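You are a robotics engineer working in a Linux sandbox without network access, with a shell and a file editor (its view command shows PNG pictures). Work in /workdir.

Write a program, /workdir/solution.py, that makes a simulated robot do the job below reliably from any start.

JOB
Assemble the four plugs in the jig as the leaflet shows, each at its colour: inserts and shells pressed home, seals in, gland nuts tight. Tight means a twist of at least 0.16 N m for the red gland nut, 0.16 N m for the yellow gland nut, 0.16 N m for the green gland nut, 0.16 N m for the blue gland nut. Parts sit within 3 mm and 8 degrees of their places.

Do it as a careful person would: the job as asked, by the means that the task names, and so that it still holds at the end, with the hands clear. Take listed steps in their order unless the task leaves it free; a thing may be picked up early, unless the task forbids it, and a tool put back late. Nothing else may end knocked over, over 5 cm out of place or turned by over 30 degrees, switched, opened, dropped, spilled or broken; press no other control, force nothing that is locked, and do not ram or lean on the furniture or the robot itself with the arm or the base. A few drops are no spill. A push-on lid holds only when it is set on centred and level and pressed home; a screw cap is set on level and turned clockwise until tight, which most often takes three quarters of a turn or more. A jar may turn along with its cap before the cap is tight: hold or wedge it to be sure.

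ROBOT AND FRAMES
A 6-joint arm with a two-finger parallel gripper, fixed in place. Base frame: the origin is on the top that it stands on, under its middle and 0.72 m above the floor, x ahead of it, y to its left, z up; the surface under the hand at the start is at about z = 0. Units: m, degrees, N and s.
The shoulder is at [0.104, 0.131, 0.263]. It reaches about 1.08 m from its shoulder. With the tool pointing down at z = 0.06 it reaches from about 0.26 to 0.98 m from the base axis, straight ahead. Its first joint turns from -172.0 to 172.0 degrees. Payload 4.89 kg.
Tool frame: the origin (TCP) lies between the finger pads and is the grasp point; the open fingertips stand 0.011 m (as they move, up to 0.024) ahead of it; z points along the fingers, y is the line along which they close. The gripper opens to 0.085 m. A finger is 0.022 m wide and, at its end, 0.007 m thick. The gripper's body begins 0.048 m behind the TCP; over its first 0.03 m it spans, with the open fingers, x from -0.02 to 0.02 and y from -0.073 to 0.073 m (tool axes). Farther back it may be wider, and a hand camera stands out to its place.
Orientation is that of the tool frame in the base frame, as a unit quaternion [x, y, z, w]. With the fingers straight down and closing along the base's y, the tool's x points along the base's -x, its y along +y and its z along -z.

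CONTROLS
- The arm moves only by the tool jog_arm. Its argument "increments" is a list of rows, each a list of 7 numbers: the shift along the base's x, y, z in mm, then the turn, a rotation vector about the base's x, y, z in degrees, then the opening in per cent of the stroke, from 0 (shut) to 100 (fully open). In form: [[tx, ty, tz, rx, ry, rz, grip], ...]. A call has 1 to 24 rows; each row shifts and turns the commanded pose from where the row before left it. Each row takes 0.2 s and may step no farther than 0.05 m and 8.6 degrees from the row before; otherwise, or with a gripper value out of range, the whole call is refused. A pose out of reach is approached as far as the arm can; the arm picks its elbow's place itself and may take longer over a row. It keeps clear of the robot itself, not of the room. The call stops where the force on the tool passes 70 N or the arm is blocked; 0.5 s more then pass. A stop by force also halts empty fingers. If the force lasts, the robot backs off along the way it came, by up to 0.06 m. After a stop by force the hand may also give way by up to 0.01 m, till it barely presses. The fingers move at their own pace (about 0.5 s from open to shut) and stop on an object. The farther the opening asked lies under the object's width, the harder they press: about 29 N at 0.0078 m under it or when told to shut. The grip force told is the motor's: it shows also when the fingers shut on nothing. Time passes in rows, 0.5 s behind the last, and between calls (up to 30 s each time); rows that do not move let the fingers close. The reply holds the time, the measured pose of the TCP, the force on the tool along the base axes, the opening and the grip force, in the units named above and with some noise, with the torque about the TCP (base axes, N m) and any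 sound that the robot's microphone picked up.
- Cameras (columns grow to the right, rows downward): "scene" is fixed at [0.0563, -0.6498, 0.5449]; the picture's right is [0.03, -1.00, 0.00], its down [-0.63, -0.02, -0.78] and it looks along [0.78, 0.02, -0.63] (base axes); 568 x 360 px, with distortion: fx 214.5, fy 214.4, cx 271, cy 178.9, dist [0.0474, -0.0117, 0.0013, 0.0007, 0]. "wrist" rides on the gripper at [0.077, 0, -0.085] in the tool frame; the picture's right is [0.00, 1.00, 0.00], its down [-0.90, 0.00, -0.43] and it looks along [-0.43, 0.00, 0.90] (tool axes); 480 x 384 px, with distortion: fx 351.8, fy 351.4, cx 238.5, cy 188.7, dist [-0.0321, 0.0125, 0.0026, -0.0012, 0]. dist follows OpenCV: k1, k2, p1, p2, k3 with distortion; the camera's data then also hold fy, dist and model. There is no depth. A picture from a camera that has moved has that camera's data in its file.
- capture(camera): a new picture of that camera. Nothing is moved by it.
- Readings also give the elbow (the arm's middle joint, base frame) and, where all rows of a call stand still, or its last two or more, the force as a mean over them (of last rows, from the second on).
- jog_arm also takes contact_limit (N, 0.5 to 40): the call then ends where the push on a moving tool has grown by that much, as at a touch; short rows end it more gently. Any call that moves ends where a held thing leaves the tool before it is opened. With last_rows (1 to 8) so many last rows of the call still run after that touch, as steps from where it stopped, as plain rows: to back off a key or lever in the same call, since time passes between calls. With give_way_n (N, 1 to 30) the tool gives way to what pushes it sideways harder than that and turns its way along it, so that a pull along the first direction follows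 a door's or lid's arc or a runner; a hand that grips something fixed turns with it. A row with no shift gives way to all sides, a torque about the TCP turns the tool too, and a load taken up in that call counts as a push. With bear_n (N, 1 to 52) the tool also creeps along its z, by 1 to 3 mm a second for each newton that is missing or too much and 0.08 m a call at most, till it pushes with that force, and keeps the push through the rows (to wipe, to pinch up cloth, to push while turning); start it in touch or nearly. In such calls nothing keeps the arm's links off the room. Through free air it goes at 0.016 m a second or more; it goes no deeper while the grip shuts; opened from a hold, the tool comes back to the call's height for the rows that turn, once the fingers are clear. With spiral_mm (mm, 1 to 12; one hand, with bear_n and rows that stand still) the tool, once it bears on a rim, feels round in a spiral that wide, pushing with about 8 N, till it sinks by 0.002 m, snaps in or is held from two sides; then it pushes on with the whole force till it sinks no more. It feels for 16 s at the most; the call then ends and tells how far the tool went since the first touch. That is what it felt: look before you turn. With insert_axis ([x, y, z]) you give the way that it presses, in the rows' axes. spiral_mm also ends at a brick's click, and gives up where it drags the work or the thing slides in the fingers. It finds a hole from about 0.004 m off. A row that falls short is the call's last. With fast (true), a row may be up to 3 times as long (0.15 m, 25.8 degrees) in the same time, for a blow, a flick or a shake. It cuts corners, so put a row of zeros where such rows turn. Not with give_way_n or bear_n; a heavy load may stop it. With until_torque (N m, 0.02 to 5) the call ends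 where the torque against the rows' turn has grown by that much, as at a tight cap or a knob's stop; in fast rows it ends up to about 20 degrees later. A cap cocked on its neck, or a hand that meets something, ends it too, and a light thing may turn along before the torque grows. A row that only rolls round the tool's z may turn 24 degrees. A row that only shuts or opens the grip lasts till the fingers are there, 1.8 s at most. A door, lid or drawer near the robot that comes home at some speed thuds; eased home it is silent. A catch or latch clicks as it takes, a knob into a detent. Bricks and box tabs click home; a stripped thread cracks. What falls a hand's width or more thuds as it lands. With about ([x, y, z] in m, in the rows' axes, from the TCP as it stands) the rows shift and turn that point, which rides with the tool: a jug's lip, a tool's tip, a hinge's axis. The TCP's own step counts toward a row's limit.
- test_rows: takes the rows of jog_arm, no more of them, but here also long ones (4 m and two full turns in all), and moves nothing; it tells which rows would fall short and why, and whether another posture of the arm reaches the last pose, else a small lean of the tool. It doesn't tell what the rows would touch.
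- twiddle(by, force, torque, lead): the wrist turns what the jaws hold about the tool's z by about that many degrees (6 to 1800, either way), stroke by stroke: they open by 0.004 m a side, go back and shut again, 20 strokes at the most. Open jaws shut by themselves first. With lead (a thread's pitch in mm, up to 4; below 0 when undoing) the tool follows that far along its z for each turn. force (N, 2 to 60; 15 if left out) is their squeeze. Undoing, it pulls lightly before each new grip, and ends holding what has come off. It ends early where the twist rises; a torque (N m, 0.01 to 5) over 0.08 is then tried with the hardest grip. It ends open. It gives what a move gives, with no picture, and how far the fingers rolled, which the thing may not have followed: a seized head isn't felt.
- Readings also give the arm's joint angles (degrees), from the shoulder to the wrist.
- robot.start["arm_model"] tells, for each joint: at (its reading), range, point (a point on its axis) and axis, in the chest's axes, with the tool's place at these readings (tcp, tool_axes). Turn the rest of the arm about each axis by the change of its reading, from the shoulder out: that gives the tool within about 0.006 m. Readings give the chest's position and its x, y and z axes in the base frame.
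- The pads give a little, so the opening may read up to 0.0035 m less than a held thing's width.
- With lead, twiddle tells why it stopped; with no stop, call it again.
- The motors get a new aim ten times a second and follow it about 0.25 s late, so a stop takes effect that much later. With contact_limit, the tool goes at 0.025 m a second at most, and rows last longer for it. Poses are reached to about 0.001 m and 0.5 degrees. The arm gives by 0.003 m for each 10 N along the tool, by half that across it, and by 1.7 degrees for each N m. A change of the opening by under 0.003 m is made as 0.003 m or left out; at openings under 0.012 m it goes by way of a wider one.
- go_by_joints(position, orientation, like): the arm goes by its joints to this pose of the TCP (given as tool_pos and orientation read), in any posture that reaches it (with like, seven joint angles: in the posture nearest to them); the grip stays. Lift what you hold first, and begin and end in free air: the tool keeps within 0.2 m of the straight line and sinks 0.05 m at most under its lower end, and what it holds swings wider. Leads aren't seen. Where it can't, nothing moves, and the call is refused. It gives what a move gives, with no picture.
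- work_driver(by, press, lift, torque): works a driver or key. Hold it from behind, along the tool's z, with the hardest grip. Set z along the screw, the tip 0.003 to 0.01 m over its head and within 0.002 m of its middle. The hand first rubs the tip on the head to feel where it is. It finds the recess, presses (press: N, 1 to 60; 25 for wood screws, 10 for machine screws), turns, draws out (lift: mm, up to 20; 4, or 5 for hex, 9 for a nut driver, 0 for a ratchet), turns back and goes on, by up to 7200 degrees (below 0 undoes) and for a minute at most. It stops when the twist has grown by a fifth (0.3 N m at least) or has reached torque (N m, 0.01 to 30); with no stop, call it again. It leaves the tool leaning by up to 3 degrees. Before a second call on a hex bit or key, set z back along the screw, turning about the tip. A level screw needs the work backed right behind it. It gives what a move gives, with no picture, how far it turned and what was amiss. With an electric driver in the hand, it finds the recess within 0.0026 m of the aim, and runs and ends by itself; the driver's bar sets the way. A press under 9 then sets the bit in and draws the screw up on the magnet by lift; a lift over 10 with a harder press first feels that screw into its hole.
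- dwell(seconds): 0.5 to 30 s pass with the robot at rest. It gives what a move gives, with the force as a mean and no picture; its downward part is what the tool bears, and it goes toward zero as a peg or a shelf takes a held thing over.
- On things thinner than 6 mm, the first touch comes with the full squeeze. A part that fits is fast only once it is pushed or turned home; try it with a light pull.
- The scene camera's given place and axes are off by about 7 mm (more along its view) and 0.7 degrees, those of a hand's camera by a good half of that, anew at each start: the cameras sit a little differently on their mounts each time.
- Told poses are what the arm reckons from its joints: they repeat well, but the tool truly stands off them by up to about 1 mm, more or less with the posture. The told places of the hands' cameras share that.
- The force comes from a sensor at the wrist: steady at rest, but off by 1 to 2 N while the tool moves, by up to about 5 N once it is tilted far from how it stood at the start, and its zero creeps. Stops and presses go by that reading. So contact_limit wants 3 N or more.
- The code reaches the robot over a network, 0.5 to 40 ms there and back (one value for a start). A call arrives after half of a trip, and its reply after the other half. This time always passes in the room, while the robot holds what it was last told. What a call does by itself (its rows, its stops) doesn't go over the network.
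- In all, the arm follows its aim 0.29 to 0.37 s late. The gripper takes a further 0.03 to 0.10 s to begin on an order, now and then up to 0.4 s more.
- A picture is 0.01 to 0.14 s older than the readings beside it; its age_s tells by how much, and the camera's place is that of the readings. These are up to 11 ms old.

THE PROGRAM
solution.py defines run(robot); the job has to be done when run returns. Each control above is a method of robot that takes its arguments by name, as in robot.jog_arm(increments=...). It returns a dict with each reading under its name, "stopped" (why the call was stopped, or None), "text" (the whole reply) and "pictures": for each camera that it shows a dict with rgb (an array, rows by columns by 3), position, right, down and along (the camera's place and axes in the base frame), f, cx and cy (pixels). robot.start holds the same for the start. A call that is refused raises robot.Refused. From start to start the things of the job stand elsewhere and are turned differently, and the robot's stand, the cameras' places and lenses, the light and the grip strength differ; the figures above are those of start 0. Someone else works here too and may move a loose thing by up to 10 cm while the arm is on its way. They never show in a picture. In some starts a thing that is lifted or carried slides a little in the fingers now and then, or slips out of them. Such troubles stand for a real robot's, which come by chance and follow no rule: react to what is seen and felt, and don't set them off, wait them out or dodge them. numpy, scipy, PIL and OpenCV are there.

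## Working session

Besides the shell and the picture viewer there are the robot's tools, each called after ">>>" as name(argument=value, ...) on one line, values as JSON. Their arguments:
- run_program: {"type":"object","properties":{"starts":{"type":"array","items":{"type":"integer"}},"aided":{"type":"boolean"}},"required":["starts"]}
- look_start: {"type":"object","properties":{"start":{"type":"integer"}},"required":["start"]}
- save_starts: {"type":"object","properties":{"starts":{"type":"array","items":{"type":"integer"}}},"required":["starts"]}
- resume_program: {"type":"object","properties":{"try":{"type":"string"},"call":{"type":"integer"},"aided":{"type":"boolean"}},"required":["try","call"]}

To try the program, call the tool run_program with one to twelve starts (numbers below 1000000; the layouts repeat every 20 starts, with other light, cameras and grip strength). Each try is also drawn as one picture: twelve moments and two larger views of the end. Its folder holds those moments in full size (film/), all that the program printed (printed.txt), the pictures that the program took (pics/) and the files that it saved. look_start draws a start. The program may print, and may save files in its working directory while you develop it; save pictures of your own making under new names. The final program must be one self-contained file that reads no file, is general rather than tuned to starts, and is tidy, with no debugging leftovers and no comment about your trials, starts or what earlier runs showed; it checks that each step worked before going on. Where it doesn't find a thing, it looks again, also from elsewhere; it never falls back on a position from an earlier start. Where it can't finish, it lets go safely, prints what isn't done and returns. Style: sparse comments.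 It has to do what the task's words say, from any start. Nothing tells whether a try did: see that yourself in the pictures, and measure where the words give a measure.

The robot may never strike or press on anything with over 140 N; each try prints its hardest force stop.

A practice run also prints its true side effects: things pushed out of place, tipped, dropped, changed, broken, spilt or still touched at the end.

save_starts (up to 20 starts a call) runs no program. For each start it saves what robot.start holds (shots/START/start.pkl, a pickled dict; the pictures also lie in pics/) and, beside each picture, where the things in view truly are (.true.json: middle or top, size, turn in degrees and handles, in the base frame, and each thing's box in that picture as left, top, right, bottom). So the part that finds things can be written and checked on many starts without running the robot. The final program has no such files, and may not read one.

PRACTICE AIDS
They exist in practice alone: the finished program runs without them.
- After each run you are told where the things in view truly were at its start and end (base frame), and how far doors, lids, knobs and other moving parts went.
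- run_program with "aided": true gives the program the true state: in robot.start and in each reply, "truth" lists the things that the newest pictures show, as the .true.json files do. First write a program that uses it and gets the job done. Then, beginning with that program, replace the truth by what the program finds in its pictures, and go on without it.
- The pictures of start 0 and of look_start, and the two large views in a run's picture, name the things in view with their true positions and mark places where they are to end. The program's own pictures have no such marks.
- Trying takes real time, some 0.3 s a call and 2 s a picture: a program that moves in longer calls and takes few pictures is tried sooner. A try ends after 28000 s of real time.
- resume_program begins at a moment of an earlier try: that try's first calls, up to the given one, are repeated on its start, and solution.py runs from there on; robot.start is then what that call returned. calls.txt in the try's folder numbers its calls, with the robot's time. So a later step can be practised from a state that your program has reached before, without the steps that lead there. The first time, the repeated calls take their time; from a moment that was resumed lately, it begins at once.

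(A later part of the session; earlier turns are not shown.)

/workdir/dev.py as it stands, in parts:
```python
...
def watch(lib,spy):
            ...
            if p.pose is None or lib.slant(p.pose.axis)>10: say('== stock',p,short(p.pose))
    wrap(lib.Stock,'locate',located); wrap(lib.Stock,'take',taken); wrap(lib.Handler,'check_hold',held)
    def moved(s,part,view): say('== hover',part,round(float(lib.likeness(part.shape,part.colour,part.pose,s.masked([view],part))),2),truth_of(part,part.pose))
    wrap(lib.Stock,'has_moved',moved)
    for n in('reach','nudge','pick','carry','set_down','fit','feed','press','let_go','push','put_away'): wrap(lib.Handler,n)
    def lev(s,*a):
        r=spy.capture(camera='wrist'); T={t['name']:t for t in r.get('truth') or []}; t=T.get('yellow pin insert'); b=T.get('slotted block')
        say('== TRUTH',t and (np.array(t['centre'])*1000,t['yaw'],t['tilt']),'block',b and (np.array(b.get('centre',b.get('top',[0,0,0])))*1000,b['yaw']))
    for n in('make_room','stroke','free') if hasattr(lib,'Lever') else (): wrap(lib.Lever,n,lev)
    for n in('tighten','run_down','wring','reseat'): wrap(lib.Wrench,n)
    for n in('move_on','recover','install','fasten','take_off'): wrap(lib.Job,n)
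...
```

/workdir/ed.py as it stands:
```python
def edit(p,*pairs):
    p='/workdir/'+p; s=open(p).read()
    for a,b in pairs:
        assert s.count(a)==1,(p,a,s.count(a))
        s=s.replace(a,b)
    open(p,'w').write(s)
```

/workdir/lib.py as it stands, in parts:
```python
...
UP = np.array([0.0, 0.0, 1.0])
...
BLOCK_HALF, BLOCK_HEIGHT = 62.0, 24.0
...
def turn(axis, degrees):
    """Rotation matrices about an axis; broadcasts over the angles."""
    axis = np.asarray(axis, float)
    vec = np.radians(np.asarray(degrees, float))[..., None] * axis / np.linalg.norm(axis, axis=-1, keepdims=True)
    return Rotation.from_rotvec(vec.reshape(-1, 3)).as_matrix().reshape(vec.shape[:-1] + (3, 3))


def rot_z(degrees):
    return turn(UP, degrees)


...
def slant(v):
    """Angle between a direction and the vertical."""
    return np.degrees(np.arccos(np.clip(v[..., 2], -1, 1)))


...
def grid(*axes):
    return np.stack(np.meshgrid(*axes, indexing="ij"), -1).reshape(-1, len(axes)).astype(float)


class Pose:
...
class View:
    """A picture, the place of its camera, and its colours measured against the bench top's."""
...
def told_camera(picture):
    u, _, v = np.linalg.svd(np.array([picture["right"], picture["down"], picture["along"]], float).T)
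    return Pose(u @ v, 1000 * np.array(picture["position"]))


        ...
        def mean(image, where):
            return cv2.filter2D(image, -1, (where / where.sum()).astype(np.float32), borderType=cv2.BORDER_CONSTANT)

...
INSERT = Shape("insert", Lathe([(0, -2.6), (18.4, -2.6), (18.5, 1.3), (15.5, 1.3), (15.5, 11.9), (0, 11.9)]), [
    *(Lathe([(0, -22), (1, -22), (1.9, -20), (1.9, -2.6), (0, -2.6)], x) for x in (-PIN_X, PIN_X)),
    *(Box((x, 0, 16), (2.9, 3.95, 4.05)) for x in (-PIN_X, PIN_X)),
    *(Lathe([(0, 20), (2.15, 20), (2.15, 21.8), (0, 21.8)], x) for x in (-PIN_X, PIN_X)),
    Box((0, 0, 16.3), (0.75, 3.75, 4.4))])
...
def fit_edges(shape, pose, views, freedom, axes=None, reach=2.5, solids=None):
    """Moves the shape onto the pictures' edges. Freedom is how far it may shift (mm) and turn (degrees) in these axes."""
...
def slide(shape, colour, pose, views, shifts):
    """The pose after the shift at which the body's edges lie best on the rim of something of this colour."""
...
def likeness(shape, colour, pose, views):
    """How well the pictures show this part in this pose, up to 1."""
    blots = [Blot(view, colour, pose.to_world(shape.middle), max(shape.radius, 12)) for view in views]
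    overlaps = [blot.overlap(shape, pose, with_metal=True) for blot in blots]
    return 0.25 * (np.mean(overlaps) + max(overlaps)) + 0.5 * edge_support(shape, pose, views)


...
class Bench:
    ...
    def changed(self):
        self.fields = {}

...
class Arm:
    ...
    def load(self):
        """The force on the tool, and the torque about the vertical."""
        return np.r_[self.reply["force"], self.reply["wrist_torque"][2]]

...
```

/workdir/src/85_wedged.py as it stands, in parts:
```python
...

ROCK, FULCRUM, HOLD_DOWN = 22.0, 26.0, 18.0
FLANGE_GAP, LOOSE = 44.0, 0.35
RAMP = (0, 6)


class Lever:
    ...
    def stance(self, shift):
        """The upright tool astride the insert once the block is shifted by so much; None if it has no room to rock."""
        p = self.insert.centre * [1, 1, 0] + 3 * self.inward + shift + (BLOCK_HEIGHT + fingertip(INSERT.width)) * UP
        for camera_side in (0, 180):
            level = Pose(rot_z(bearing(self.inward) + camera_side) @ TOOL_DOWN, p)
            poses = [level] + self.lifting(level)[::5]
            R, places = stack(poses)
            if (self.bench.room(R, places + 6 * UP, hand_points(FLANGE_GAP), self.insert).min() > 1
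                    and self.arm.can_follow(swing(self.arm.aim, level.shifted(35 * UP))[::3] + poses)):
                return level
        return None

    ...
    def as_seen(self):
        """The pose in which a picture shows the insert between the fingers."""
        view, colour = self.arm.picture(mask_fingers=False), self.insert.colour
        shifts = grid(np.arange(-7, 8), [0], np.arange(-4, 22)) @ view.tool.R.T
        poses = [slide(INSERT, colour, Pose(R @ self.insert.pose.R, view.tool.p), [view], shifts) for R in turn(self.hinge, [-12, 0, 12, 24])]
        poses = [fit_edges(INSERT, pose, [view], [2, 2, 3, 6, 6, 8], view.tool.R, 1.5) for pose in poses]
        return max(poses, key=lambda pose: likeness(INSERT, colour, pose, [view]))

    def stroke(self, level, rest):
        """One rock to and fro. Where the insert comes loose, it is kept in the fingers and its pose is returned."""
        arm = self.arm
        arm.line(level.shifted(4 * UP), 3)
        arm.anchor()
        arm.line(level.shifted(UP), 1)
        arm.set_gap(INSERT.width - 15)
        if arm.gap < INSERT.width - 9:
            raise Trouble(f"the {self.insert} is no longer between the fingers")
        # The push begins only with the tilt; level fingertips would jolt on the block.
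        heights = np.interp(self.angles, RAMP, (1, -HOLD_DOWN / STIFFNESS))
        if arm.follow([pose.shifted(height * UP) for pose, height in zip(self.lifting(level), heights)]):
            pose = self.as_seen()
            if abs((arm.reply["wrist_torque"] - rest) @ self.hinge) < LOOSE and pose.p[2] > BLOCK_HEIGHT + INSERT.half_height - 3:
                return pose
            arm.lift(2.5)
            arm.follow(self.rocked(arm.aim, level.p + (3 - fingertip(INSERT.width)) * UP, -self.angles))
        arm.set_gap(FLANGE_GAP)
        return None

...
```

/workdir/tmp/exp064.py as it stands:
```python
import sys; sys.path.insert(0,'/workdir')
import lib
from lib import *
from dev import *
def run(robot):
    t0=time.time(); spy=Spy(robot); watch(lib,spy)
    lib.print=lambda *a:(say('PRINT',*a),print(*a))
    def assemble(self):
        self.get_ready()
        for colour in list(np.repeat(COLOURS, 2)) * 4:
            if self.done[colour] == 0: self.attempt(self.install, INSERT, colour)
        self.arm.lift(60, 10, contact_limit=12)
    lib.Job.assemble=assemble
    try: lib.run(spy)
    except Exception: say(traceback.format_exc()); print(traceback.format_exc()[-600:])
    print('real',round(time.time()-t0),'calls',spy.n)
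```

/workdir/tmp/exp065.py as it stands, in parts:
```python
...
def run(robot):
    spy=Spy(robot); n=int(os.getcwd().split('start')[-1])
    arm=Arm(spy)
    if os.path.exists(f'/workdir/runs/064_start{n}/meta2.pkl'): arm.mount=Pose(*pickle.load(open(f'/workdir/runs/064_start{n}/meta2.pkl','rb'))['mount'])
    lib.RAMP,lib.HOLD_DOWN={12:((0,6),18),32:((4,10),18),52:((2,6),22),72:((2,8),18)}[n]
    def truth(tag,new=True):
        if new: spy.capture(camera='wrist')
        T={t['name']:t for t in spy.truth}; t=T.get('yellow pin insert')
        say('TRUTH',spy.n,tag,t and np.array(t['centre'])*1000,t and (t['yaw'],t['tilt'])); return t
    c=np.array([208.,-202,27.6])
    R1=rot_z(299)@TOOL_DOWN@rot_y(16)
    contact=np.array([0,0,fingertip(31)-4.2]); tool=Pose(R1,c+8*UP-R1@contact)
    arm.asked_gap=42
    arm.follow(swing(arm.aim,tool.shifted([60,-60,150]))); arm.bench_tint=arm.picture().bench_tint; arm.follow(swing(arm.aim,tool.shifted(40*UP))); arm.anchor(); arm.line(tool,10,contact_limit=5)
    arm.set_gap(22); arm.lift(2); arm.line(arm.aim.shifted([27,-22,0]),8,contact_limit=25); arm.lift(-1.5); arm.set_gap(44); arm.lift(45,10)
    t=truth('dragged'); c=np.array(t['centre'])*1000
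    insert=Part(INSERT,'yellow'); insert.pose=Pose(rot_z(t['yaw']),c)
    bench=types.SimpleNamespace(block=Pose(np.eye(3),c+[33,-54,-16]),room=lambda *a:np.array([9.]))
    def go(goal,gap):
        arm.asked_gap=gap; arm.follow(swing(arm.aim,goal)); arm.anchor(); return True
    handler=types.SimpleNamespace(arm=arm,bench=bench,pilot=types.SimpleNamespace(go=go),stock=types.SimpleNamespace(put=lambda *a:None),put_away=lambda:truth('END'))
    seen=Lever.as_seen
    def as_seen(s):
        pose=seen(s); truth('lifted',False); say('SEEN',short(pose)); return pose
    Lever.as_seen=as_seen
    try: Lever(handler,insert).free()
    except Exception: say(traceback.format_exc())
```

>>> run_program(starts=[12,32,52,72], aided=true)

```text
start 12: the program ran to its end; ended at 125 s after 85 calls; force stops 0; side effects: none; picture: runs/065_start12/film.png
truly, at the start (base frame, m): cord seal middle [0.311, -0.774, 0.009], turned -173.0 degrees; cord seal middle [0.385, -0.721, 0.009], turned -152.0 degrees; cord seal middle [0.422, -0.782, 0.009], turned -56.0 degrees; cord seal middle [0.292, -0.982, 0.009], turned 34.0 degrees; red pin insert middle [0.274, -0.223, 0.027], turned -89.0 degrees; red plug shell middle [0.16, -0.811, 0.022], turned -54.0 degrees; red gland nut middle [0.318, -0.357, 0.011], turned -61.0 degrees; yellow pin insert middle [0.208, -0.202, 0.028], turned 94.0 degrees; yellow plug shell middle [0.254, -0.93, 0.022], turned -116.0 degrees; yellow gland nut middle [0.405, -0.425, 0.011], turned -88.0 degrees; green pin insert middle [0.274, -0.289, 0.027], turned -89.0 degrees; green plug shell middle [0.163, -0.714, 0.022], turned -36.0 degrees; green gland nut middle [0.416, -0.338, 0.011], turned -100.0 degrees; blue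 pin insert middle [0.229, -0.37, 0.022], turned 47.0 degrees; blue plug shell middle [0.335, -0.825, 0.022], turned -85.0 degrees; blue gland nut middle [0.508, -0.293, 0.011], turned 88.0 degrees
truly, at the end (base frame, m): cord seal middle [0.311, -0.774, 0.009], turned -173.0 degrees; cord seal middle [0.385, -0.721, 0.009], turned -152.0 degrees; cord seal middle [0.422, -0.782, 0.009], turned -56.0 degrees; cord seal middle [0.292, -0.982, 0.009], turned 34.0 degrees; red pin insert middle [0.317, -0.24, 0.027], turned -90.0 degrees; red plug shell middle [0.16, -0.811, 0.022], turned -54.0 degrees; red gland nut middle [0.318, -0.357, 0.011], turned -61.0 degrees; yellow pin insert middle [0.22, -0.118, 0.019], turned 155.0 degrees; yellow plug shell middle [0.254, -0.93, 0.022], turned -116.0 degrees; yellow gland nut middle [0.405, -0.425, 0.011], turned -88.0 degrees; green pin insert middle [0.317, -0.306, 0.027], turned -89.0 degrees; green plug shell middle [0.163, -0.714, 0.022], turned -36.0 degrees; green gland nut middle [0.416, -0.338, 0.011], turned -100.0 degrees; blue pin insert middle [0.229, -0.37, 0.022], turned 47.0 degrees; blue plug shell middle [0.335, -0.825, 0.022], turned -85.0 degrees; blue gland nut middle [0.508, -0.293, 0.011], turned 88.0 degrees

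start 32: the program ran to its end; ended at 98 s after 70 calls; force stops 2, the hardest at 70 N; side effects: site yellow insert is still touched; picture: runs/065_start32/film.png
truly, at the start (base frame, m): cord seal middle [0.311, -0.774, 0.009], turned -173.0 degrees; cord seal middle [0.385, -0.721, 0.009], turned -152.0 degrees; cord seal middle [0.422, -0.782, 0.009], turned -56.0 degrees; cord seal middle [0.292, -0.982, 0.009], turned 34.0 degrees; red pin insert middle [0.274, -0.223, 0.027], turned -89.0 degrees; red plug shell middle [0.16, -0.811, 0.022], turned -54.0 degrees; red gland nut middle [0.318, -0.357, 0.011], turned -61.0 degrees; yellow pin insert middle [0.208, -0.202, 0.028], turned 94.0 degrees; yellow plug shell middle [0.254, -0.93, 0.022], turned -116.0 degrees; yellow gland nut middle [0.405, -0.425, 0.011], turned -88.0 degrees; green pin insert middle [0.274, -0.289, 0.027], turned -89.0 degrees; green plug shell middle [0.163, -0.714, 0.022], turned -36.0 degrees; green gland nut middle [0.416, -0.338, 0.011], turned -100.0 degrees; blue pin insert middle [0.229, -0.37, 0.022], turned 47.0 degrees; blue plug shell middle [0.335, -0.825, 0.022], turned -85.0 degrees; blue gland nut middle [0.508, -0.293, 0.011], turned 88.0 degrees
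truly, at the end (base frame, m): cord seal middle [0.311, -0.774, 0.009], turned -173.0 degrees; cord seal middle [0.385, -0.721, 0.009], turned -152.0 degrees; cord seal middle [0.422, -0.782, 0.009], turned -56.0 degrees; cord seal middle [0.292, -0.982, 0.009], turned 34.0 degrees; red pin insert middle [0.309, -0.24, 0.027], turned -87.0 degrees; red plug shell middle [0.16, -0.811, 0.022], turned -54.0 degrees; red gland nut middle [0.318, -0.357, 0.011], turned -61.0 degrees; yellow pin insert middle [0.242, -0.222, 0.09], turned 93.0 degrees; yellow plug shell middle [0.254, -0.93, 0.022], turned -116.0 degrees; yellow gland nut middle [0.405, -0.425, 0.011], turned -88.0 degrees; green pin insert middle [0.315, -0.305, 0.027], turned -86.0 degrees; green plug shell middle [0.163, -0.714, 0.022], turned -36.0 degrees; green gland nut middle [0.416, -0.338, 0.011], turned -100.0 degrees; blue pin insert middle [0.229, -0.37, 0.022], turned 47.0 degrees; blue plug shell middle [0.335, -0.825, 0.022], turned -85.0 degrees; blue gland nut middle [0.508, -0.293, 0.011], turned 88.0 degrees

start 52: the program ran to its end; ended at 70 s after 48 calls; force stops 0; side effects: site yellow insert is still touched; picture: runs/065_start52/film.png
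truly, at the start (base frame, m): cord seal middle [0.311, -0.774, 0.009], turned -173.0 degrees; cord seal middle [0.385, -0.721, 0.009], turned -152.0 degrees; cord seal middle [0.422, -0.783, 0.009], turned -56.0 degrees; cord seal middle [0.292, -0.982, 0.009], turned 34.0 degrees; red pin insert middle [0.273, -0.223, 0.027], turned -89.0 degrees; red plug shell middle [0.16, -0.811, 0.022], turned -54.0 degrees; red gland nut middle [0.318, -0.357, 0.011], turned -61.0 degrees; yellow pin insert middle [0.208, -0.203, 0.028], turned 94.0 degrees; yellow plug shell middle [0.253, -0.93, 0.022], turned -117.0 degrees; yellow gland nut middle [0.405, -0.425, 0.011], turned -88.0 degrees; green pin insert middle [0.274, -0.289, 0.027], turned -89.0 degrees; green plug shell middle [0.163, -0.714, 0.022], turned -36.0 degrees; green gland nut middle [0.416, -0.338, 0.011], turned -100.0 degrees; blue pin insert middle [0.229, -0.37, 0.022], turned 47.0 degrees; blue plug shell middle [0.335, -0.826, 0.022], turned -85.0 degrees; blue gland nut middle [0.508, -0.293, 0.011], turned 88.0 degrees
truly, at the end (base frame, m): cord seal middle [0.311, -0.774, 0.009], turned -173.0 degrees; cord seal middle [0.385, -0.721, 0.009], turned -152.0 degrees; cord seal middle [0.422, -0.783, 0.009], turned -56.0 degrees; cord seal middle [0.292, -0.982, 0.009], turned 34.0 degrees; red pin insert middle [0.308, -0.244, 0.027], turned -87.0 degrees; red plug shell middle [0.16, -0.811, 0.022], turned -54.0 degrees; red gland nut middle [0.318, -0.357, 0.011], turned -61.0 degrees; yellow pin insert middle [0.243, -0.226, 0.089], turned 94.0 degrees; yellow plug shell middle [0.253, -0.93, 0.022], turned -117.0 degrees; yellow gland nut middle [0.405, -0.425, 0.011], turned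 -88.0 degrees; green pin insert middle [0.31, -0.309, 0.027], turned -86.0 degrees; green plug shell middle [0.163, -0.714, 0.022], turned -36.0 degrees; green gland nut middle [0.416, -0.338, 0.011], turned -100.0 degrees; blue pin insert middle [0.229, -0.37, 0.022], turned 47.0 degrees; blue plug shell middle [0.335, -0.826, 0.022], turned -85.0 degrees; blue gland nut middle [0.508, -0.293, 0.011], turned 88.0 degrees

start 72: the program ran to its end; ended at 60 s after 40 calls; force stops 0; side effects: site yellow insert is still touched; picture: runs/065_start72/film.png
truly, at the start (base frame, m): cord seal middle [0.311, -0.774, 0.009], turned -173.0 degrees; cord seal middle [0.385, -0.721, 0.009], turned -152.0 degrees; cord seal middle [0.422, -0.782, 0.009], turned -56.0 degrees; cord seal middle [0.292, -0.982, 0.009], turned 34.0 degrees; red pin insert middle [0.274, -0.223, 0.027], turned -89.0 degrees; red plug shell middle [0.16, -0.811, 0.022], turned -54.0 degrees; red gland nut middle [0.318, -0.357, 0.011], turned -61.0 degrees; yellow pin insert middle [0.208, -0.202, 0.028], turned 94.0 degrees; yellow plug shell middle [0.254, -0.93, 0.022], turned -116.0 degrees; yellow gland nut middle [0.405, -0.425, 0.011], turned -88.0 degrees; green pin insert middle [0.274, -0.289, 0.027], turned -89.0 degrees; green plug shell middle [0.163, -0.714, 0.022], turned -36.0 degrees; green gland nut middle [0.416, -0.338, 0.011], turned -100.0 degrees; blue pin insert middle [0.229, -0.37, 0.022], turned 47.0 degrees; blue plug shell middle [0.335, -0.825, 0.022], turned -85.0 degrees; blue gland nut middle [0.508, -0.293, 0.011], turned 88.0 degrees
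truly, at the end (base frame, m): cord seal middle [0.311, -0.774, 0.009], turned -173.0 degrees; cord seal middle [0.385, -0.721, 0.009], turned -152.0 degrees; cord seal middle [0.422, -0.782, 0.009], turned -56.0 degrees; cord seal middle [0.292, -0.982, 0.009], turned 34.0 degrees; red pin insert middle [0.305, -0.242, 0.027], turned -86.0 degrees; red plug shell middle [0.16, -0.811, 0.022], turned -54.0 degrees; red gland nut middle [0.318, -0.357, 0.011], turned -61.0 degrees; yellow pin insert middle [0.242, -0.224, 0.089], turned 94.0 degrees; yellow plug shell middle [0.254, -0.93, 0.022], turned -116.0 degrees; yellow gland nut middle [0.405, -0.425, 0.011], turned -88.0 degrees; green pin insert middle [0.309, -0.308, 0.027], turned -86.0 degrees; green plug shell middle [0.163, -0.714, 0.022], turned -36.0 degrees; green gland nut middle [0.416, -0.338, 0.011], turned -100.0 degrees; blue pin insert middle [0.229, -0.37, 0.022], turned 47.0 degrees; blue plug shell middle [0.335, -0.825, 0.022], turned -85.0 degrees; blue gland nut middle [0.508, -0.293, 0.011], turned 88.0 degrees
```

```bash
cd /workdir && cat > tmp/lv.sh <<'EOF'
for d in runs/$1_start*; do echo "=== $d"; grep -E "TRUTH|SEEN|Error|Trouble|passed its limit|jog 11|changed by as much" $d/log.txt | sed -e 's/stops so far: [0-9]*, the hardest at [0-9]* N//' -e 's/(the readings are.*//' -e 's/the force on the tool passed its limit at/FORCE/' -e 's/the force on the tool changed.*/contact/' -e 's/ j6 [-0-9.]*//' | cut -c1-150; done
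EOF
bash tmp/lv.sh 065
```

```text
=== runs/065_start12
TRUTH 12 dragged [ 235. -224.   28.] (94.0, 0)
16 t=21 jog 18 {'contact_limit': 3} [ 235.3 -227.2   45.8] F [0.3, 0.2, 0.8] T [-0.04, 0.03, 0.0] gap 44.3 0.1 stopped in row 11: contact
21 t=29 jog 11  [ 246.  -226.6   53.5] F [-5.9, 2.1, 18.9] T [0.09, -0.92, -0.28] gap 35.6 30.9 
TRUTH 22 lifted [ 236. -224.   28.] (93.0, 6)
SEEN <239.1 -223.8 34.6 tilt 9.0 x@96>
24 t=34 jog 11  [ 235.7 -227.4   53.4] F [0.7, 0.7, 3.2] T [-0.07, 0.28, 0.0] gap 30.8 24.7 
29 t=41 jog 11  [ 246.1 -226.2   53.3] F [-4.0, 3.0, 17.2] T [0.05, -1.05, -0.05] gap 35.6 31.2 
TRUTH 30 lifted [ 237. -223.   31.] (92.0, 10)
SEEN <240.1 -220.1 39.3 tilt 11.0 x@95>
32 t=46 jog 11  [ 235.3 -227.2   54.2] F [-1.6, 0.4, 4.7] T [-0.01, 0.27, -0.01] gap 34.3 30.5 
37 t=54 jog 11  [ 245.7 -226.2   53.2] F [-3.5, 3.9, 17.9] T [0.05, -1.1, -0.07] gap 35.9 30.8 
TRUTH 38 lifted [ 238. -223.   34.] (91.0, 8)
SEEN <239.8 -221.8 37.1 tilt 8.6 x@94>
40 t=58 jog 11  [ 235.6 -227.    54.4] F [0.2, 1.5, -2.0] T [-0.03, 0.18, -0.03] gap 35.9 30.2 
45 t=66 jog 11  [ 245.5 -226.4   53.3] F [-5.1, 3.4, 20.0] T [0.07, -0.82, -0.07] gap 35.1 31.0 
TRUTH 46 lifted [ 239. -223.   37.] (91.0, 2)
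SEEN <239.4 -221.0 39.9 tilt 25.7 x@92>
48 t=71 jog 11  [ 236.3 -227.4   52.8] F [-1.5, 7.2, 25.9] T [0.15, 0.03, -0.05] gap 35.1 30.8 
53 t=78 jog 11  [ 245.1 -226.6   53.2] F [-5.7, 3.4, 19.3] T [-0.01, -0.78, -0.31] gap 35.1 30.5 
TRUTH 54 lifted [ 241. -223.   41.] (91.0, 2)
SEEN <240.9 -222.8 43.0 tilt 2.2 x@91>
56 t=83 jog 11  [ 235.7 -227.4   52.3] F [0.0, 0.7, -1.2] T [-0.03, 0.02, 0.01] gap 35.1 30.8 
61 t=90 jog 11  [ 245.1 -226.9   53.6] F [-3.4, 2.6, 21.1] T [0.13, -0.28, -0.11] gap 35.1 30.5 
TRUTH 62 lifted [ 242. -223.   45.] (92.0, 1)
SEEN <237.9 -230.0 36.0 tilt 1.6 x@91>
64 t=95 jog 11  [ 235.6 -227.7   52.9] F [0.0, -0.2, 0.7] T [-0.06, 0.01, -0.02] gap 35.1 30.7 
69 t=102 jog 11  [ 245.3 -226.9   52.9] F [-4.2, 1.0, 21.2] T [0.07, -0.25, -0.2] gap 35.1 30.3 
TRUTH 70 lifted [ 243. -224.   44.] (76.0, 19)
SEEN <239.3 -232.1 37.5 tilt 13.6 x@90>
72 t=107 jog 11  [ 235.1 -227.2   52.6] F [0.5, -0.1, 0.3] T [0.01, 0.05, -0.02] gap 34.3 30.7 
78 t=116 jog 11  [ 246.5 -226.6   52.8] F [-0.1, 2.6, 17.1] T [0.14, -0.33, -0.11] gap 33.5 29.8 
TRUTH 79 lifted [ 245. -223.   44.] (81.0, 25)
SEEN <244.3 -223.7 46.5 tilt 16.2 x@87>
81 t=120 jog 11  [ 236.2 -227.1   53.1] F [0.3, -0.2, -0.3] T [0.02, 0.03, -0.02] gap 32.7 30.8 
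    raise Trouble(f"the {self.insert} is no longer between the fingers")
lib.Trouble: the yellow insert is no longer between the fingers
=== runs/065_start32
TRUTH 12 dragged [ 235. -225.   28.] (94.0, 0)
16 t=21 jog 18 {'contact_limit': 3} [ 235.5 -228.1   45.8] F [-0.5, 0.3, 0.4] T [-0.04, -0.06, 0.0] gap 44.8 0.0 stopped in row 11: contact
21 t=27 jog 11  [ 241.2 -228.3   51.5] F [-1.0, 0.9, 2.7] T [-0.06, -0.21, 0.01] gap 34.8 25.6  / stopped in row 7: FORCE 70 N 
22 t=28 jog 2  [ 240.7 -228.7   50.1] F [-0.4, -1.0, 1.3] T [0.07, -0.09, -0.01] gap 43.6 0.4  / stopped in row 1: FORCE 70 N 
27 t=35 jog 11  [ 246.  -227.7   53.3] F [-5.8, -0.5, 17.1] T [0.18, -0.82, -0.28] gap 35.6 25.5 
TRUTH 28 lifted [ 236. -225.   29.] (93.0, 8)
SEEN <240.1 -221.5 37.1 tilt 9.5 x@94>
30 t=39 jog 11  [ 235.9 -228.4   53.7] F [-2.2, -0.7, 5.0] T [-0.09, 0.12, 0.03] gap 30.8 20.7 
35 t=47 jog 11  [ 245.6 -227.3   53.1] F [-6.2, 2.6, 17.6] T [0.06, -0.91, -0.06] gap 35.6 25.6 
TRUTH 36 lifted [ 236. -224.   31.] (93.0, 9)
SEEN <237.0 -224.4 31.2 tilt 10.7 x@89>
38 t=51 jog 11  [ 235.9 -228.5   53.3] F [1.0, -5.0, 3.8] T [0.06, 0.02, 0.05] gap 34.8 25.3 
43 t=59 jog 11  [ 246.1 -227.6   53. ] F [-4.3, 2.9, 15.7] T [0.15, -0.93, -0.05] gap 36.4 26.1 
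TRUTH 44 lifted [ 238. -224.   33.] (93.0, 6)
SEEN <238.0 -225.2 32.3 tilt 9.7 x@92>
46 t=63 jog 11  [ 235.3 -228.1   54.1] F [-2.5, -0.6, -0.3] T [-0.05, 0.02, -0.04] gap 36.0 26.3 
51 t=71 jog 11  [ 245.2 -227.8   53. ] F [-6.5, 2.9, 17.6] T [0.14, -0.69, -0.05] gap 36.0 25.6 
TRUTH 52 lifted [ 240. -224.   38.] (93.0, 2)
SEEN <239.1 -225.8 36.6 tilt 2.2 x@94>
54 t=75 jog 11  [ 235.5 -228.4   53.3] F [-0.6, 0.6, 0.7] T [-0.09, -0.09, 0.01] gap 36.0 26.5 
59 t=83 jog 11  [ 245.2 -227.4   52.9] F [-5.6, 2.5, 18.7] T [0.1, -0.71, -0.05] gap 36.4 25.9 
TRUTH 60 lifted [ 241. -223.   43.] (93.0, 1)
SEEN <241.2 -223.9 42.1 tilt 2.0 x@96>
62 t=87 jog 11  [ 235.9 -228.4   52.9] F [0.0, 0.2, -1.5] T [0.05, 0.04, 0.01] gap 35.6 25.4 
67 t=94 jog 11  [ 245.5 -227.8   53.5] F [-4.0, 3.0, 20.0] T [0.2, -0.28, -0.09] gap 35.6 25.6 
TRUTH 68 lifted [ 242. -223.   46.] (93.0, 4)
SEEN <242.3 -223.6 46.1 tilt 8.6 x@93>
TRUTH 70 END [ 242. -222.   90.] (93.0, 4)
=== runs/065_start52
TRUTH 12 dragged [ 235. -224.   28.] (94.0, 0)
16 t=22 jog 18 {'contact_limit': 3} [ 235.2 -226.9   45.7] F [-0.3, -1.1, -0.4] T [0.16, -0.05, 0.0] gap 44.9 0.0 stopped in row 11: contact
21 t=29 jog 11  [ 246.8 -227.9   52.8] F [-3.9, -1.9, 18.7] T [0.03, -1.06, -0.01] gap 35.1 27.4 
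TRUTH 22 lifted [ 238. -226.   32.] (93.0, 13)
SEEN <241.3 -221.6 39.5 tilt 11.8 x@93>
24 t=34 jog 11  [ 235.6 -228.2   54.3] F [-3.6, -2.2, 9.5] T [-0.04, 0.34, 0.0] gap 34.7 27.3 
29 t=42 jog 11  [ 246.3 -227.7   53.1] F [-3.1, -1.3, 19.2] T [-0.12, -0.99, -0.02] gap 36.7 26.4 
TRUTH 30 lifted [ 240. -227.   36.] (93.0, 10)
SEEN <240.0 -226.8 36.1 tilt 10.0 x@93>
32 t=46 jog 11  [ 236.4 -227.5   53.9] F [-0.7, 0.2, 3.7] T [-0.01, 0.12, -0.05] gap 36.7 27.0 
37 t=54 jog 11  [ 246.9 -227.6   53. ] F [-5.5, 0.0, 19.9] T [-0.07, -0.68, -0.29] gap 36.3 26.8 
TRUTH 38 lifted [ 242. -227.   40.] (93.0, 5)
SEEN <241.0 -230.0 37.3 tilt 9.5 x@94>
40 t=58 jog 11  [ 236.9 -227.7   53.5] F [-0.8, 1.8, 7.2] T [0.13, 0.03, -0.02] gap 36.3 26.9 
45 t=66 jog 11  [ 246.3 -227.    53.2] F [-4.6, 1.5, 20.7] T [0.02, -0.03, -0.03] gap 36.3 26.6 
TRUTH 46 lifted [ 243. -226.   45.] (94.0, 5)
SEEN <243.5 -225.2 48.4 tilt 10.6 x@92>
TRUTH 48 END [ 243. -226.   89.] (94.0, 6)
=== runs/065_start72
TRUTH 12 dragged [ 235. -224.   28.] (94.0, 0)
16 t=24 jog 18 {'contact_limit': 3} [ 235.1 -227.    45.6] F [0.0, -0.2, 0.2] T [0.01, -0.02, 0.01] gap 44.4 0.0 stopped in row 11: contact
21 t=32 jog 11  [ 246.2 -226.6   52.9] F [-4.2, 3.3, 18.1] T [-0.05, -1.22, 0.02] gap 35.1 38.7 
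TRUTH 22 lifted [ 238. -225.   33.] (94.0, 13)
SEEN <237.3 -224.3 32.8 tilt 13.1 x@94>
24 t=36 jog 11  [ 235.6 -227.2   54.9] F [-0.4, -0.2, -1.8] T [0.12, 0.08, -0.01] gap 35.1 38.7 
29 t=44 jog 11  [ 245.5 -226.8   53. ] F [-5.9, 2.4, 17.2] T [-0.16, -1.0, 0.03] gap 36.9 38.9 
TRUTH 30 lifted [ 240. -225.   38.] (94.0, 14)
SEEN <239.2 -226.0 36.8 tilt 13.9 x@93>
32 t=49 jog 11  [ 235.5 -227.9   54.4] F [-2.8, -0.7, 9.0] T [-0.06, 0.08, 0.0] gap 36.9 38.5 
37 t=56 jog 11  [ 245.9 -226.8   53.6] F [-3.2, 0.2, 17.5] T [-0.1, -0.27, 0.07] gap 36.9 38.3 
TRUTH 38 lifted [ 242. -225.   45.] (94.0, 15)
SEEN <242.1 -224.5 45.3 tilt 14.9 x@94>
TRUTH 40 END [ 242. -224.   89.] (94.0, 15)
```

```bash
cd /workdir && cat > tmp/seen_off.py <<'EOF'
import sys,pickle,re,time; sys.path.insert(0,'/workdir')
from lib import *
from dev import load,short
cases=[]
for run in sys.argv[1:]:
  for n in (12,32,52,72):
    d=f'/workdir/runs/{run}_start{n}'; meta=pickle.load(open(f'/workdir/runs/064_start{n}/meta2.pkl','rb')); mount=Pose(*meta['mount']); told=Pose(*meta['told'])
    ids=[int(x) for x in re.findall(r'TRUTH (\d+) lifted',open(d+'/log.txt').read())]
    shots=load(d+'/shots.pkl'); tint=None
    for s in shots:
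        pic=s['pictures']['wrist']; tool=Pose(told_camera(pic).R@told.R.T,1000*np.array(s['tool_pos']))
        v=View(pic,tool@mount,tint); v.tool=tool; tint=tint if tint is not None else v.bench_tint
        if s['n'] in ids:
            t=[t for t in s['truth'] if t['name']=='yellow pin insert'][0]; cases.append((n,s['n'],v,np.array(t['centre'])*1000,t['tilt']))
R0=rot_z(94); inward=-R0[:,0]; along=np.cross(UP,inward); hinge=np.cross(UP,along)
def est(view,xs,free,reach,tilts,recentre=False):
    shifts=grid([0],[0],np.arange(-4,22))@view.tool.R.T
    shifts=(shifts[:,None]+np.outer(xs,inward)).reshape(-1,3)
    poses=[slide(INSERT,'yellow',Pose(R@R0,view.tool.p-3*inward),[view],shifts) for R in turn(hinge,tilts)]
    poses=[fit_edges(INSERT,p,[view],free,view.tool.R,reach) for p in poses]
    return max(((likeness(INSERT,'yellow',p,[view]),p) for p in poses),key=first)
variants={'a':([0],[.3,1,3,6,6,8],1.5,[-12,0,12,24]),'b':([0],[.1,1,3,6,3,8],1.5,[0,7,14,21]),'c':([-1.5,0,1.5],[.3,1,2,4,4,5],1.2,[0,7,14,21]),'d':([0],[.5,1,3,6,6,8],1.5,[2,12])}
errs={k:[] for k in variants}
for n,i,v,c,tilt in cases:
    out=[]
    for k,a in variants.items():
        q,p=est(v,*a); errs[k].append(p.p[2]-c[2]); out.append(f'{k}: {p.p[2]-c[2]:5.1f} t{slant(p.axis):3.0f} q{q:.2f}')
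    print(n,i,c,tilt,'across',round(float((v.tool.p-c)@inward),1),' | '.join(out))
for k in errs: print(k,np.round(np.mean(errs[k]),2),np.round(np.std(errs[k]),2),np.round(np.abs(errs[k]).max(),1))
im=np.concatenate([np.concatenate([c[2].rgb[100:,90:390] for c in cases[j:j+4]],1) for j in (0,4)],0)
cv2.imwrite('/workdir/tmp/seen.png',im[:,:,::-1])
EOF
python tmp/seen_off.py 065
```

```text
12 22 [ 236. -224.   28.] 6 across 3.3 a:   4.2 t 23 q0.55 | b:   4.6 t 20 q0.55 | c:   7.1 t 21 q0.53 | d:   7.6 t  9 q0.48
12 30 [ 237. -223.   31.] 10 across 3.8 a:   3.7 t 10 q0.52 | b:   3.8 t 11 q0.52 | c:   6.2 t 14 q0.52 | d:   3.6 t 10 q0.53
12 38 [ 238. -223.   34.] 8 across 3.7 a:   0.9 t 10 q0.64 | b:   2.6 t  8 q0.56 | c:   7.9 t 13 q0.49 | d:   1.0 t 10 q0.64
12 46 [ 239. -223.   37.] 2 across 3.8 a:   2.1 t  4 q0.59 | b:   1.6 t  7 q0.58 | c:   1.2 t  2 q0.58 | d:   2.2 t  4 q0.56
12 54 [ 241. -223.   41.] 2 across 3.9 a:   0.1 t  2 q0.75 | b:  -0.0 t  2 q0.79 | c:   2.8 t  1 q0.59 | d:   0.1 t  2 q0.69
12 62 [ 242. -223.   45.] 1 across 4.1 a:   0.4 t  1 q0.78 | b:   0.1 t  1 q0.79 | c:  -0.4 t  1 q0.73 | d:   0.5 t  1 q0.79
12 70 [ 243. -224.   44.] 19 across 3.1 a:   3.2 t 14 q0.70 | b:   3.7 t  1 q0.57 | c:   4.9 t  2 q0.57 | d:   4.1 t  3 q0.54
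12 79 [ 245. -223.   44.] 25 across 3.7 a:   3.1 t 15 q0.62 | b:   0.4 t 16 q0.56 | c:   2.1 t 16 q0.56 | d:   0.9 t 13 q0.55
32 28 [ 236. -225.   29.] 8 across 3.4 a:   3.5 t 11 q0.58 | b:   0.4 t  7 q0.82 | c:   4.5 t 19 q0.58 | d:   3.6 t 11 q0.58
32 36 [ 236. -224.   31.] 9 across 4.0 a:   1.5 t 11 q0.60 | b:   0.4 t 12 q0.65 | c:   1.6 t  9 q0.62 | d:   1.7 t 11 q0.60
32 44 [ 238. -224.   33.] 6 across 4.2 a:  -0.3 t 10 q0.66 | b:  -0.6 t  6 q0.78 | c:  -1.9 t  7 q0.66 | d:  -0.1 t  6 q0.70
32 52 [ 240. -224.   38.] 2 across 4.2 a:  -0.6 t  5 q0.69 | b:  -1.1 t  4 q0.73 | c:  -1.7 t  4 q0.66 | d:  -0.3 t  2 q0.82
32 60 [ 241. -223.   43.] 1 across 4.7 a:  -1.7 t  1 q0.76 | b:  -1.8 t  0 q0.75 | c:  -0.1 t  1 q0.79 | d:  -0.6 t  1 q0.78
32 68 [ 242. -223.   46.] 4 across 5.0 a:  -1.3 t 10 q0.68 | b:  -1.1 t  4 q0.74 | c:   0.4 t  4 q0.79 | d:  -1.4 t  4 q0.74
52 22 [ 238. -226.   32.] 13 across 2.5 a:  -0.0 t 13 q0.61 | b:  -0.1 t 13 q0.61 | c:  -1.3 t 10 q0.48 | d:   0.1 t 13 q0.61
52 30 [ 240. -227.   36.] 10 across 1.1 a:   1.0 t 10 q0.63 | b:   1.4 t 10 q0.63 | c:   0.3 t 10 q0.62 | d:   0.8 t 10 q0.62
52 38 [ 242. -227.   40.] 5 across 0.9 a:   1.3 t 10 q0.59 | b:   1.6 t  5 q0.64 | c:   0.8 t 12 q0.57 | d:   1.1 t  9 q0.60
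52 46 [ 243. -226.   45.] 5 across 1.2 a:   1.6 t  6 q0.61 | b:   2.3 t  6 q0.57 | c:   0.9 t  5 q0.63 | d:   1.1 t  6 q0.66
72 22 [ 238. -225.   33.] 13 across 2.2 a:   0.5 t  5 q0.59 | b:   0.7 t  8 q0.60 | c:   2.7 t 19 q0.58 | d:   0.4 t 11 q0.60
72 30 [ 240. -225.   38.] 14 across 2.2 a:   0.3 t 13 q0.80 | b:   0.3 t 13 q0.80 | c:  -0.6 t 13 q0.80 | d:   0.3 t 13 q0.80
72 38 [ 242. -225.   45.] 15 across 2.1 a:   0.4 t 15 q0.76 | b:   0.6 t 15 q0.76 | c:   1.5 t 15 q0.74 | d:   0.3 t 15 q0.76
a 1.14 1.62 4.2
b 0.95 1.65 4.6
c 1.85 2.74 7.9
d 1.29 1.96 7.6[ WARN:0@49.705] global loadsave.cpp:1063 imwrite_ Unsupported depth image for selected encoder is fallbacked to CV_8U.
```

```bash
cd /workdir && python - <<'EOF'
from ed import edit
edit('src/85_wedged.py',('''ROCK, FULCRUM, HOLD_DOWN = 22.0, 26.0, 18.0
FLANGE_GAP, LOOSE = 44.0, 0.35
RAMP = (0, 6)
''','''ROCK, FULCRUM, INBOARD, FLANGE_GAP = 22.0, 26.0, 3.0, 44.0
HOLD_DOWN, LOOSE = 22.0, 0.45
'''),('''+ 3 * self.inward + shift''','''+ INBOARD * self.inward + shift'''),
('''        shifts = grid(np.arange(-7, 8), [0], np.arange(-4, 22)) @ view.tool.R.T
        poses = [slide(INSERT, colour, Pose(R @ self.insert.pose.R, view.tool.p), [view], shifts) for R in turn(self.hinge, [-12, 0, 12, 24])]
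        poses = [fit_edges(INSERT, pose, [view], [2, 2, 3, 6, 6, 8], view.tool.R, 1.5) for pose in poses]
''','''        poses = [Pose(R @ self.insert.pose.R, view.tool.p - INBOARD * self.inward) for R in turn(self.hinge, [0, 7, 14, 21])]
        poses = [slide(INSERT, colour, pose, [view], np.outer(np.arange(-4, 22), view.tool.axis)) for pose in poses]
        poses = [fit_edges(INSERT, pose, [view], [0.1, 1, 3, 6, 3, 8], view.tool.R, 1.5) for pose in poses]
'''),('self.angles, RAMP,','self.angles, (2, 6),'),
('''            pose = self.as_seen()
            if abs((arm.reply["wrist_torque"] - rest) @ self.hinge) < LOOSE and pose.p[2] > BLOCK_HEIGHT + INSERT.half_height - 3:
                return pose
''','''            if abs((arm.reply["wrist_torque"] - rest) @ self.hinge) < LOOSE:
                pose = self.as_seen()
                if pose.p[2] - INSERT.half_height > BLOCK_HEIGHT - 4:
                    return pose
'''))
edit('tmp/exp065.py',('''    lib.RAMP,lib.HOLD_DOWN={12:((0,6),18),32:((4,10),18),52:((2,6),22),72:((2,8),18)}[n]
''',''),('''    if os.path.exists(f'/workdir/runs/064_start{n}/meta2.pkl'): arm.mount=Pose(*pickle.load(open(f'/workdir/runs/064_start{n}/meta2.pkl','rb'))['mount'])
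''','''    if os.path.exists(f'/workdir/runs/064_start{n}/meta2.pkl'): arm.mount=Pose(*pickle.load(open(f'/workdir/runs/064_start{n}/meta2.pkl','rb'))['mount'])
'''))
edit('dev.py',("""    for n in('make_room','stroke','free') if""","""    for n in('make_room','stroke','as_seen') if"""))
EOF
./build.sh && python -c "import lib" && sed -i 's/^        for colour in list(np.repeat(COLOURS, 2)) \* 4:/        for colour in list(np.repeat(COLOURS, 2)) * 3:/' tmp/exp064.py && cp tmp/exp064.py solution.py
```

```text
(no output)
```

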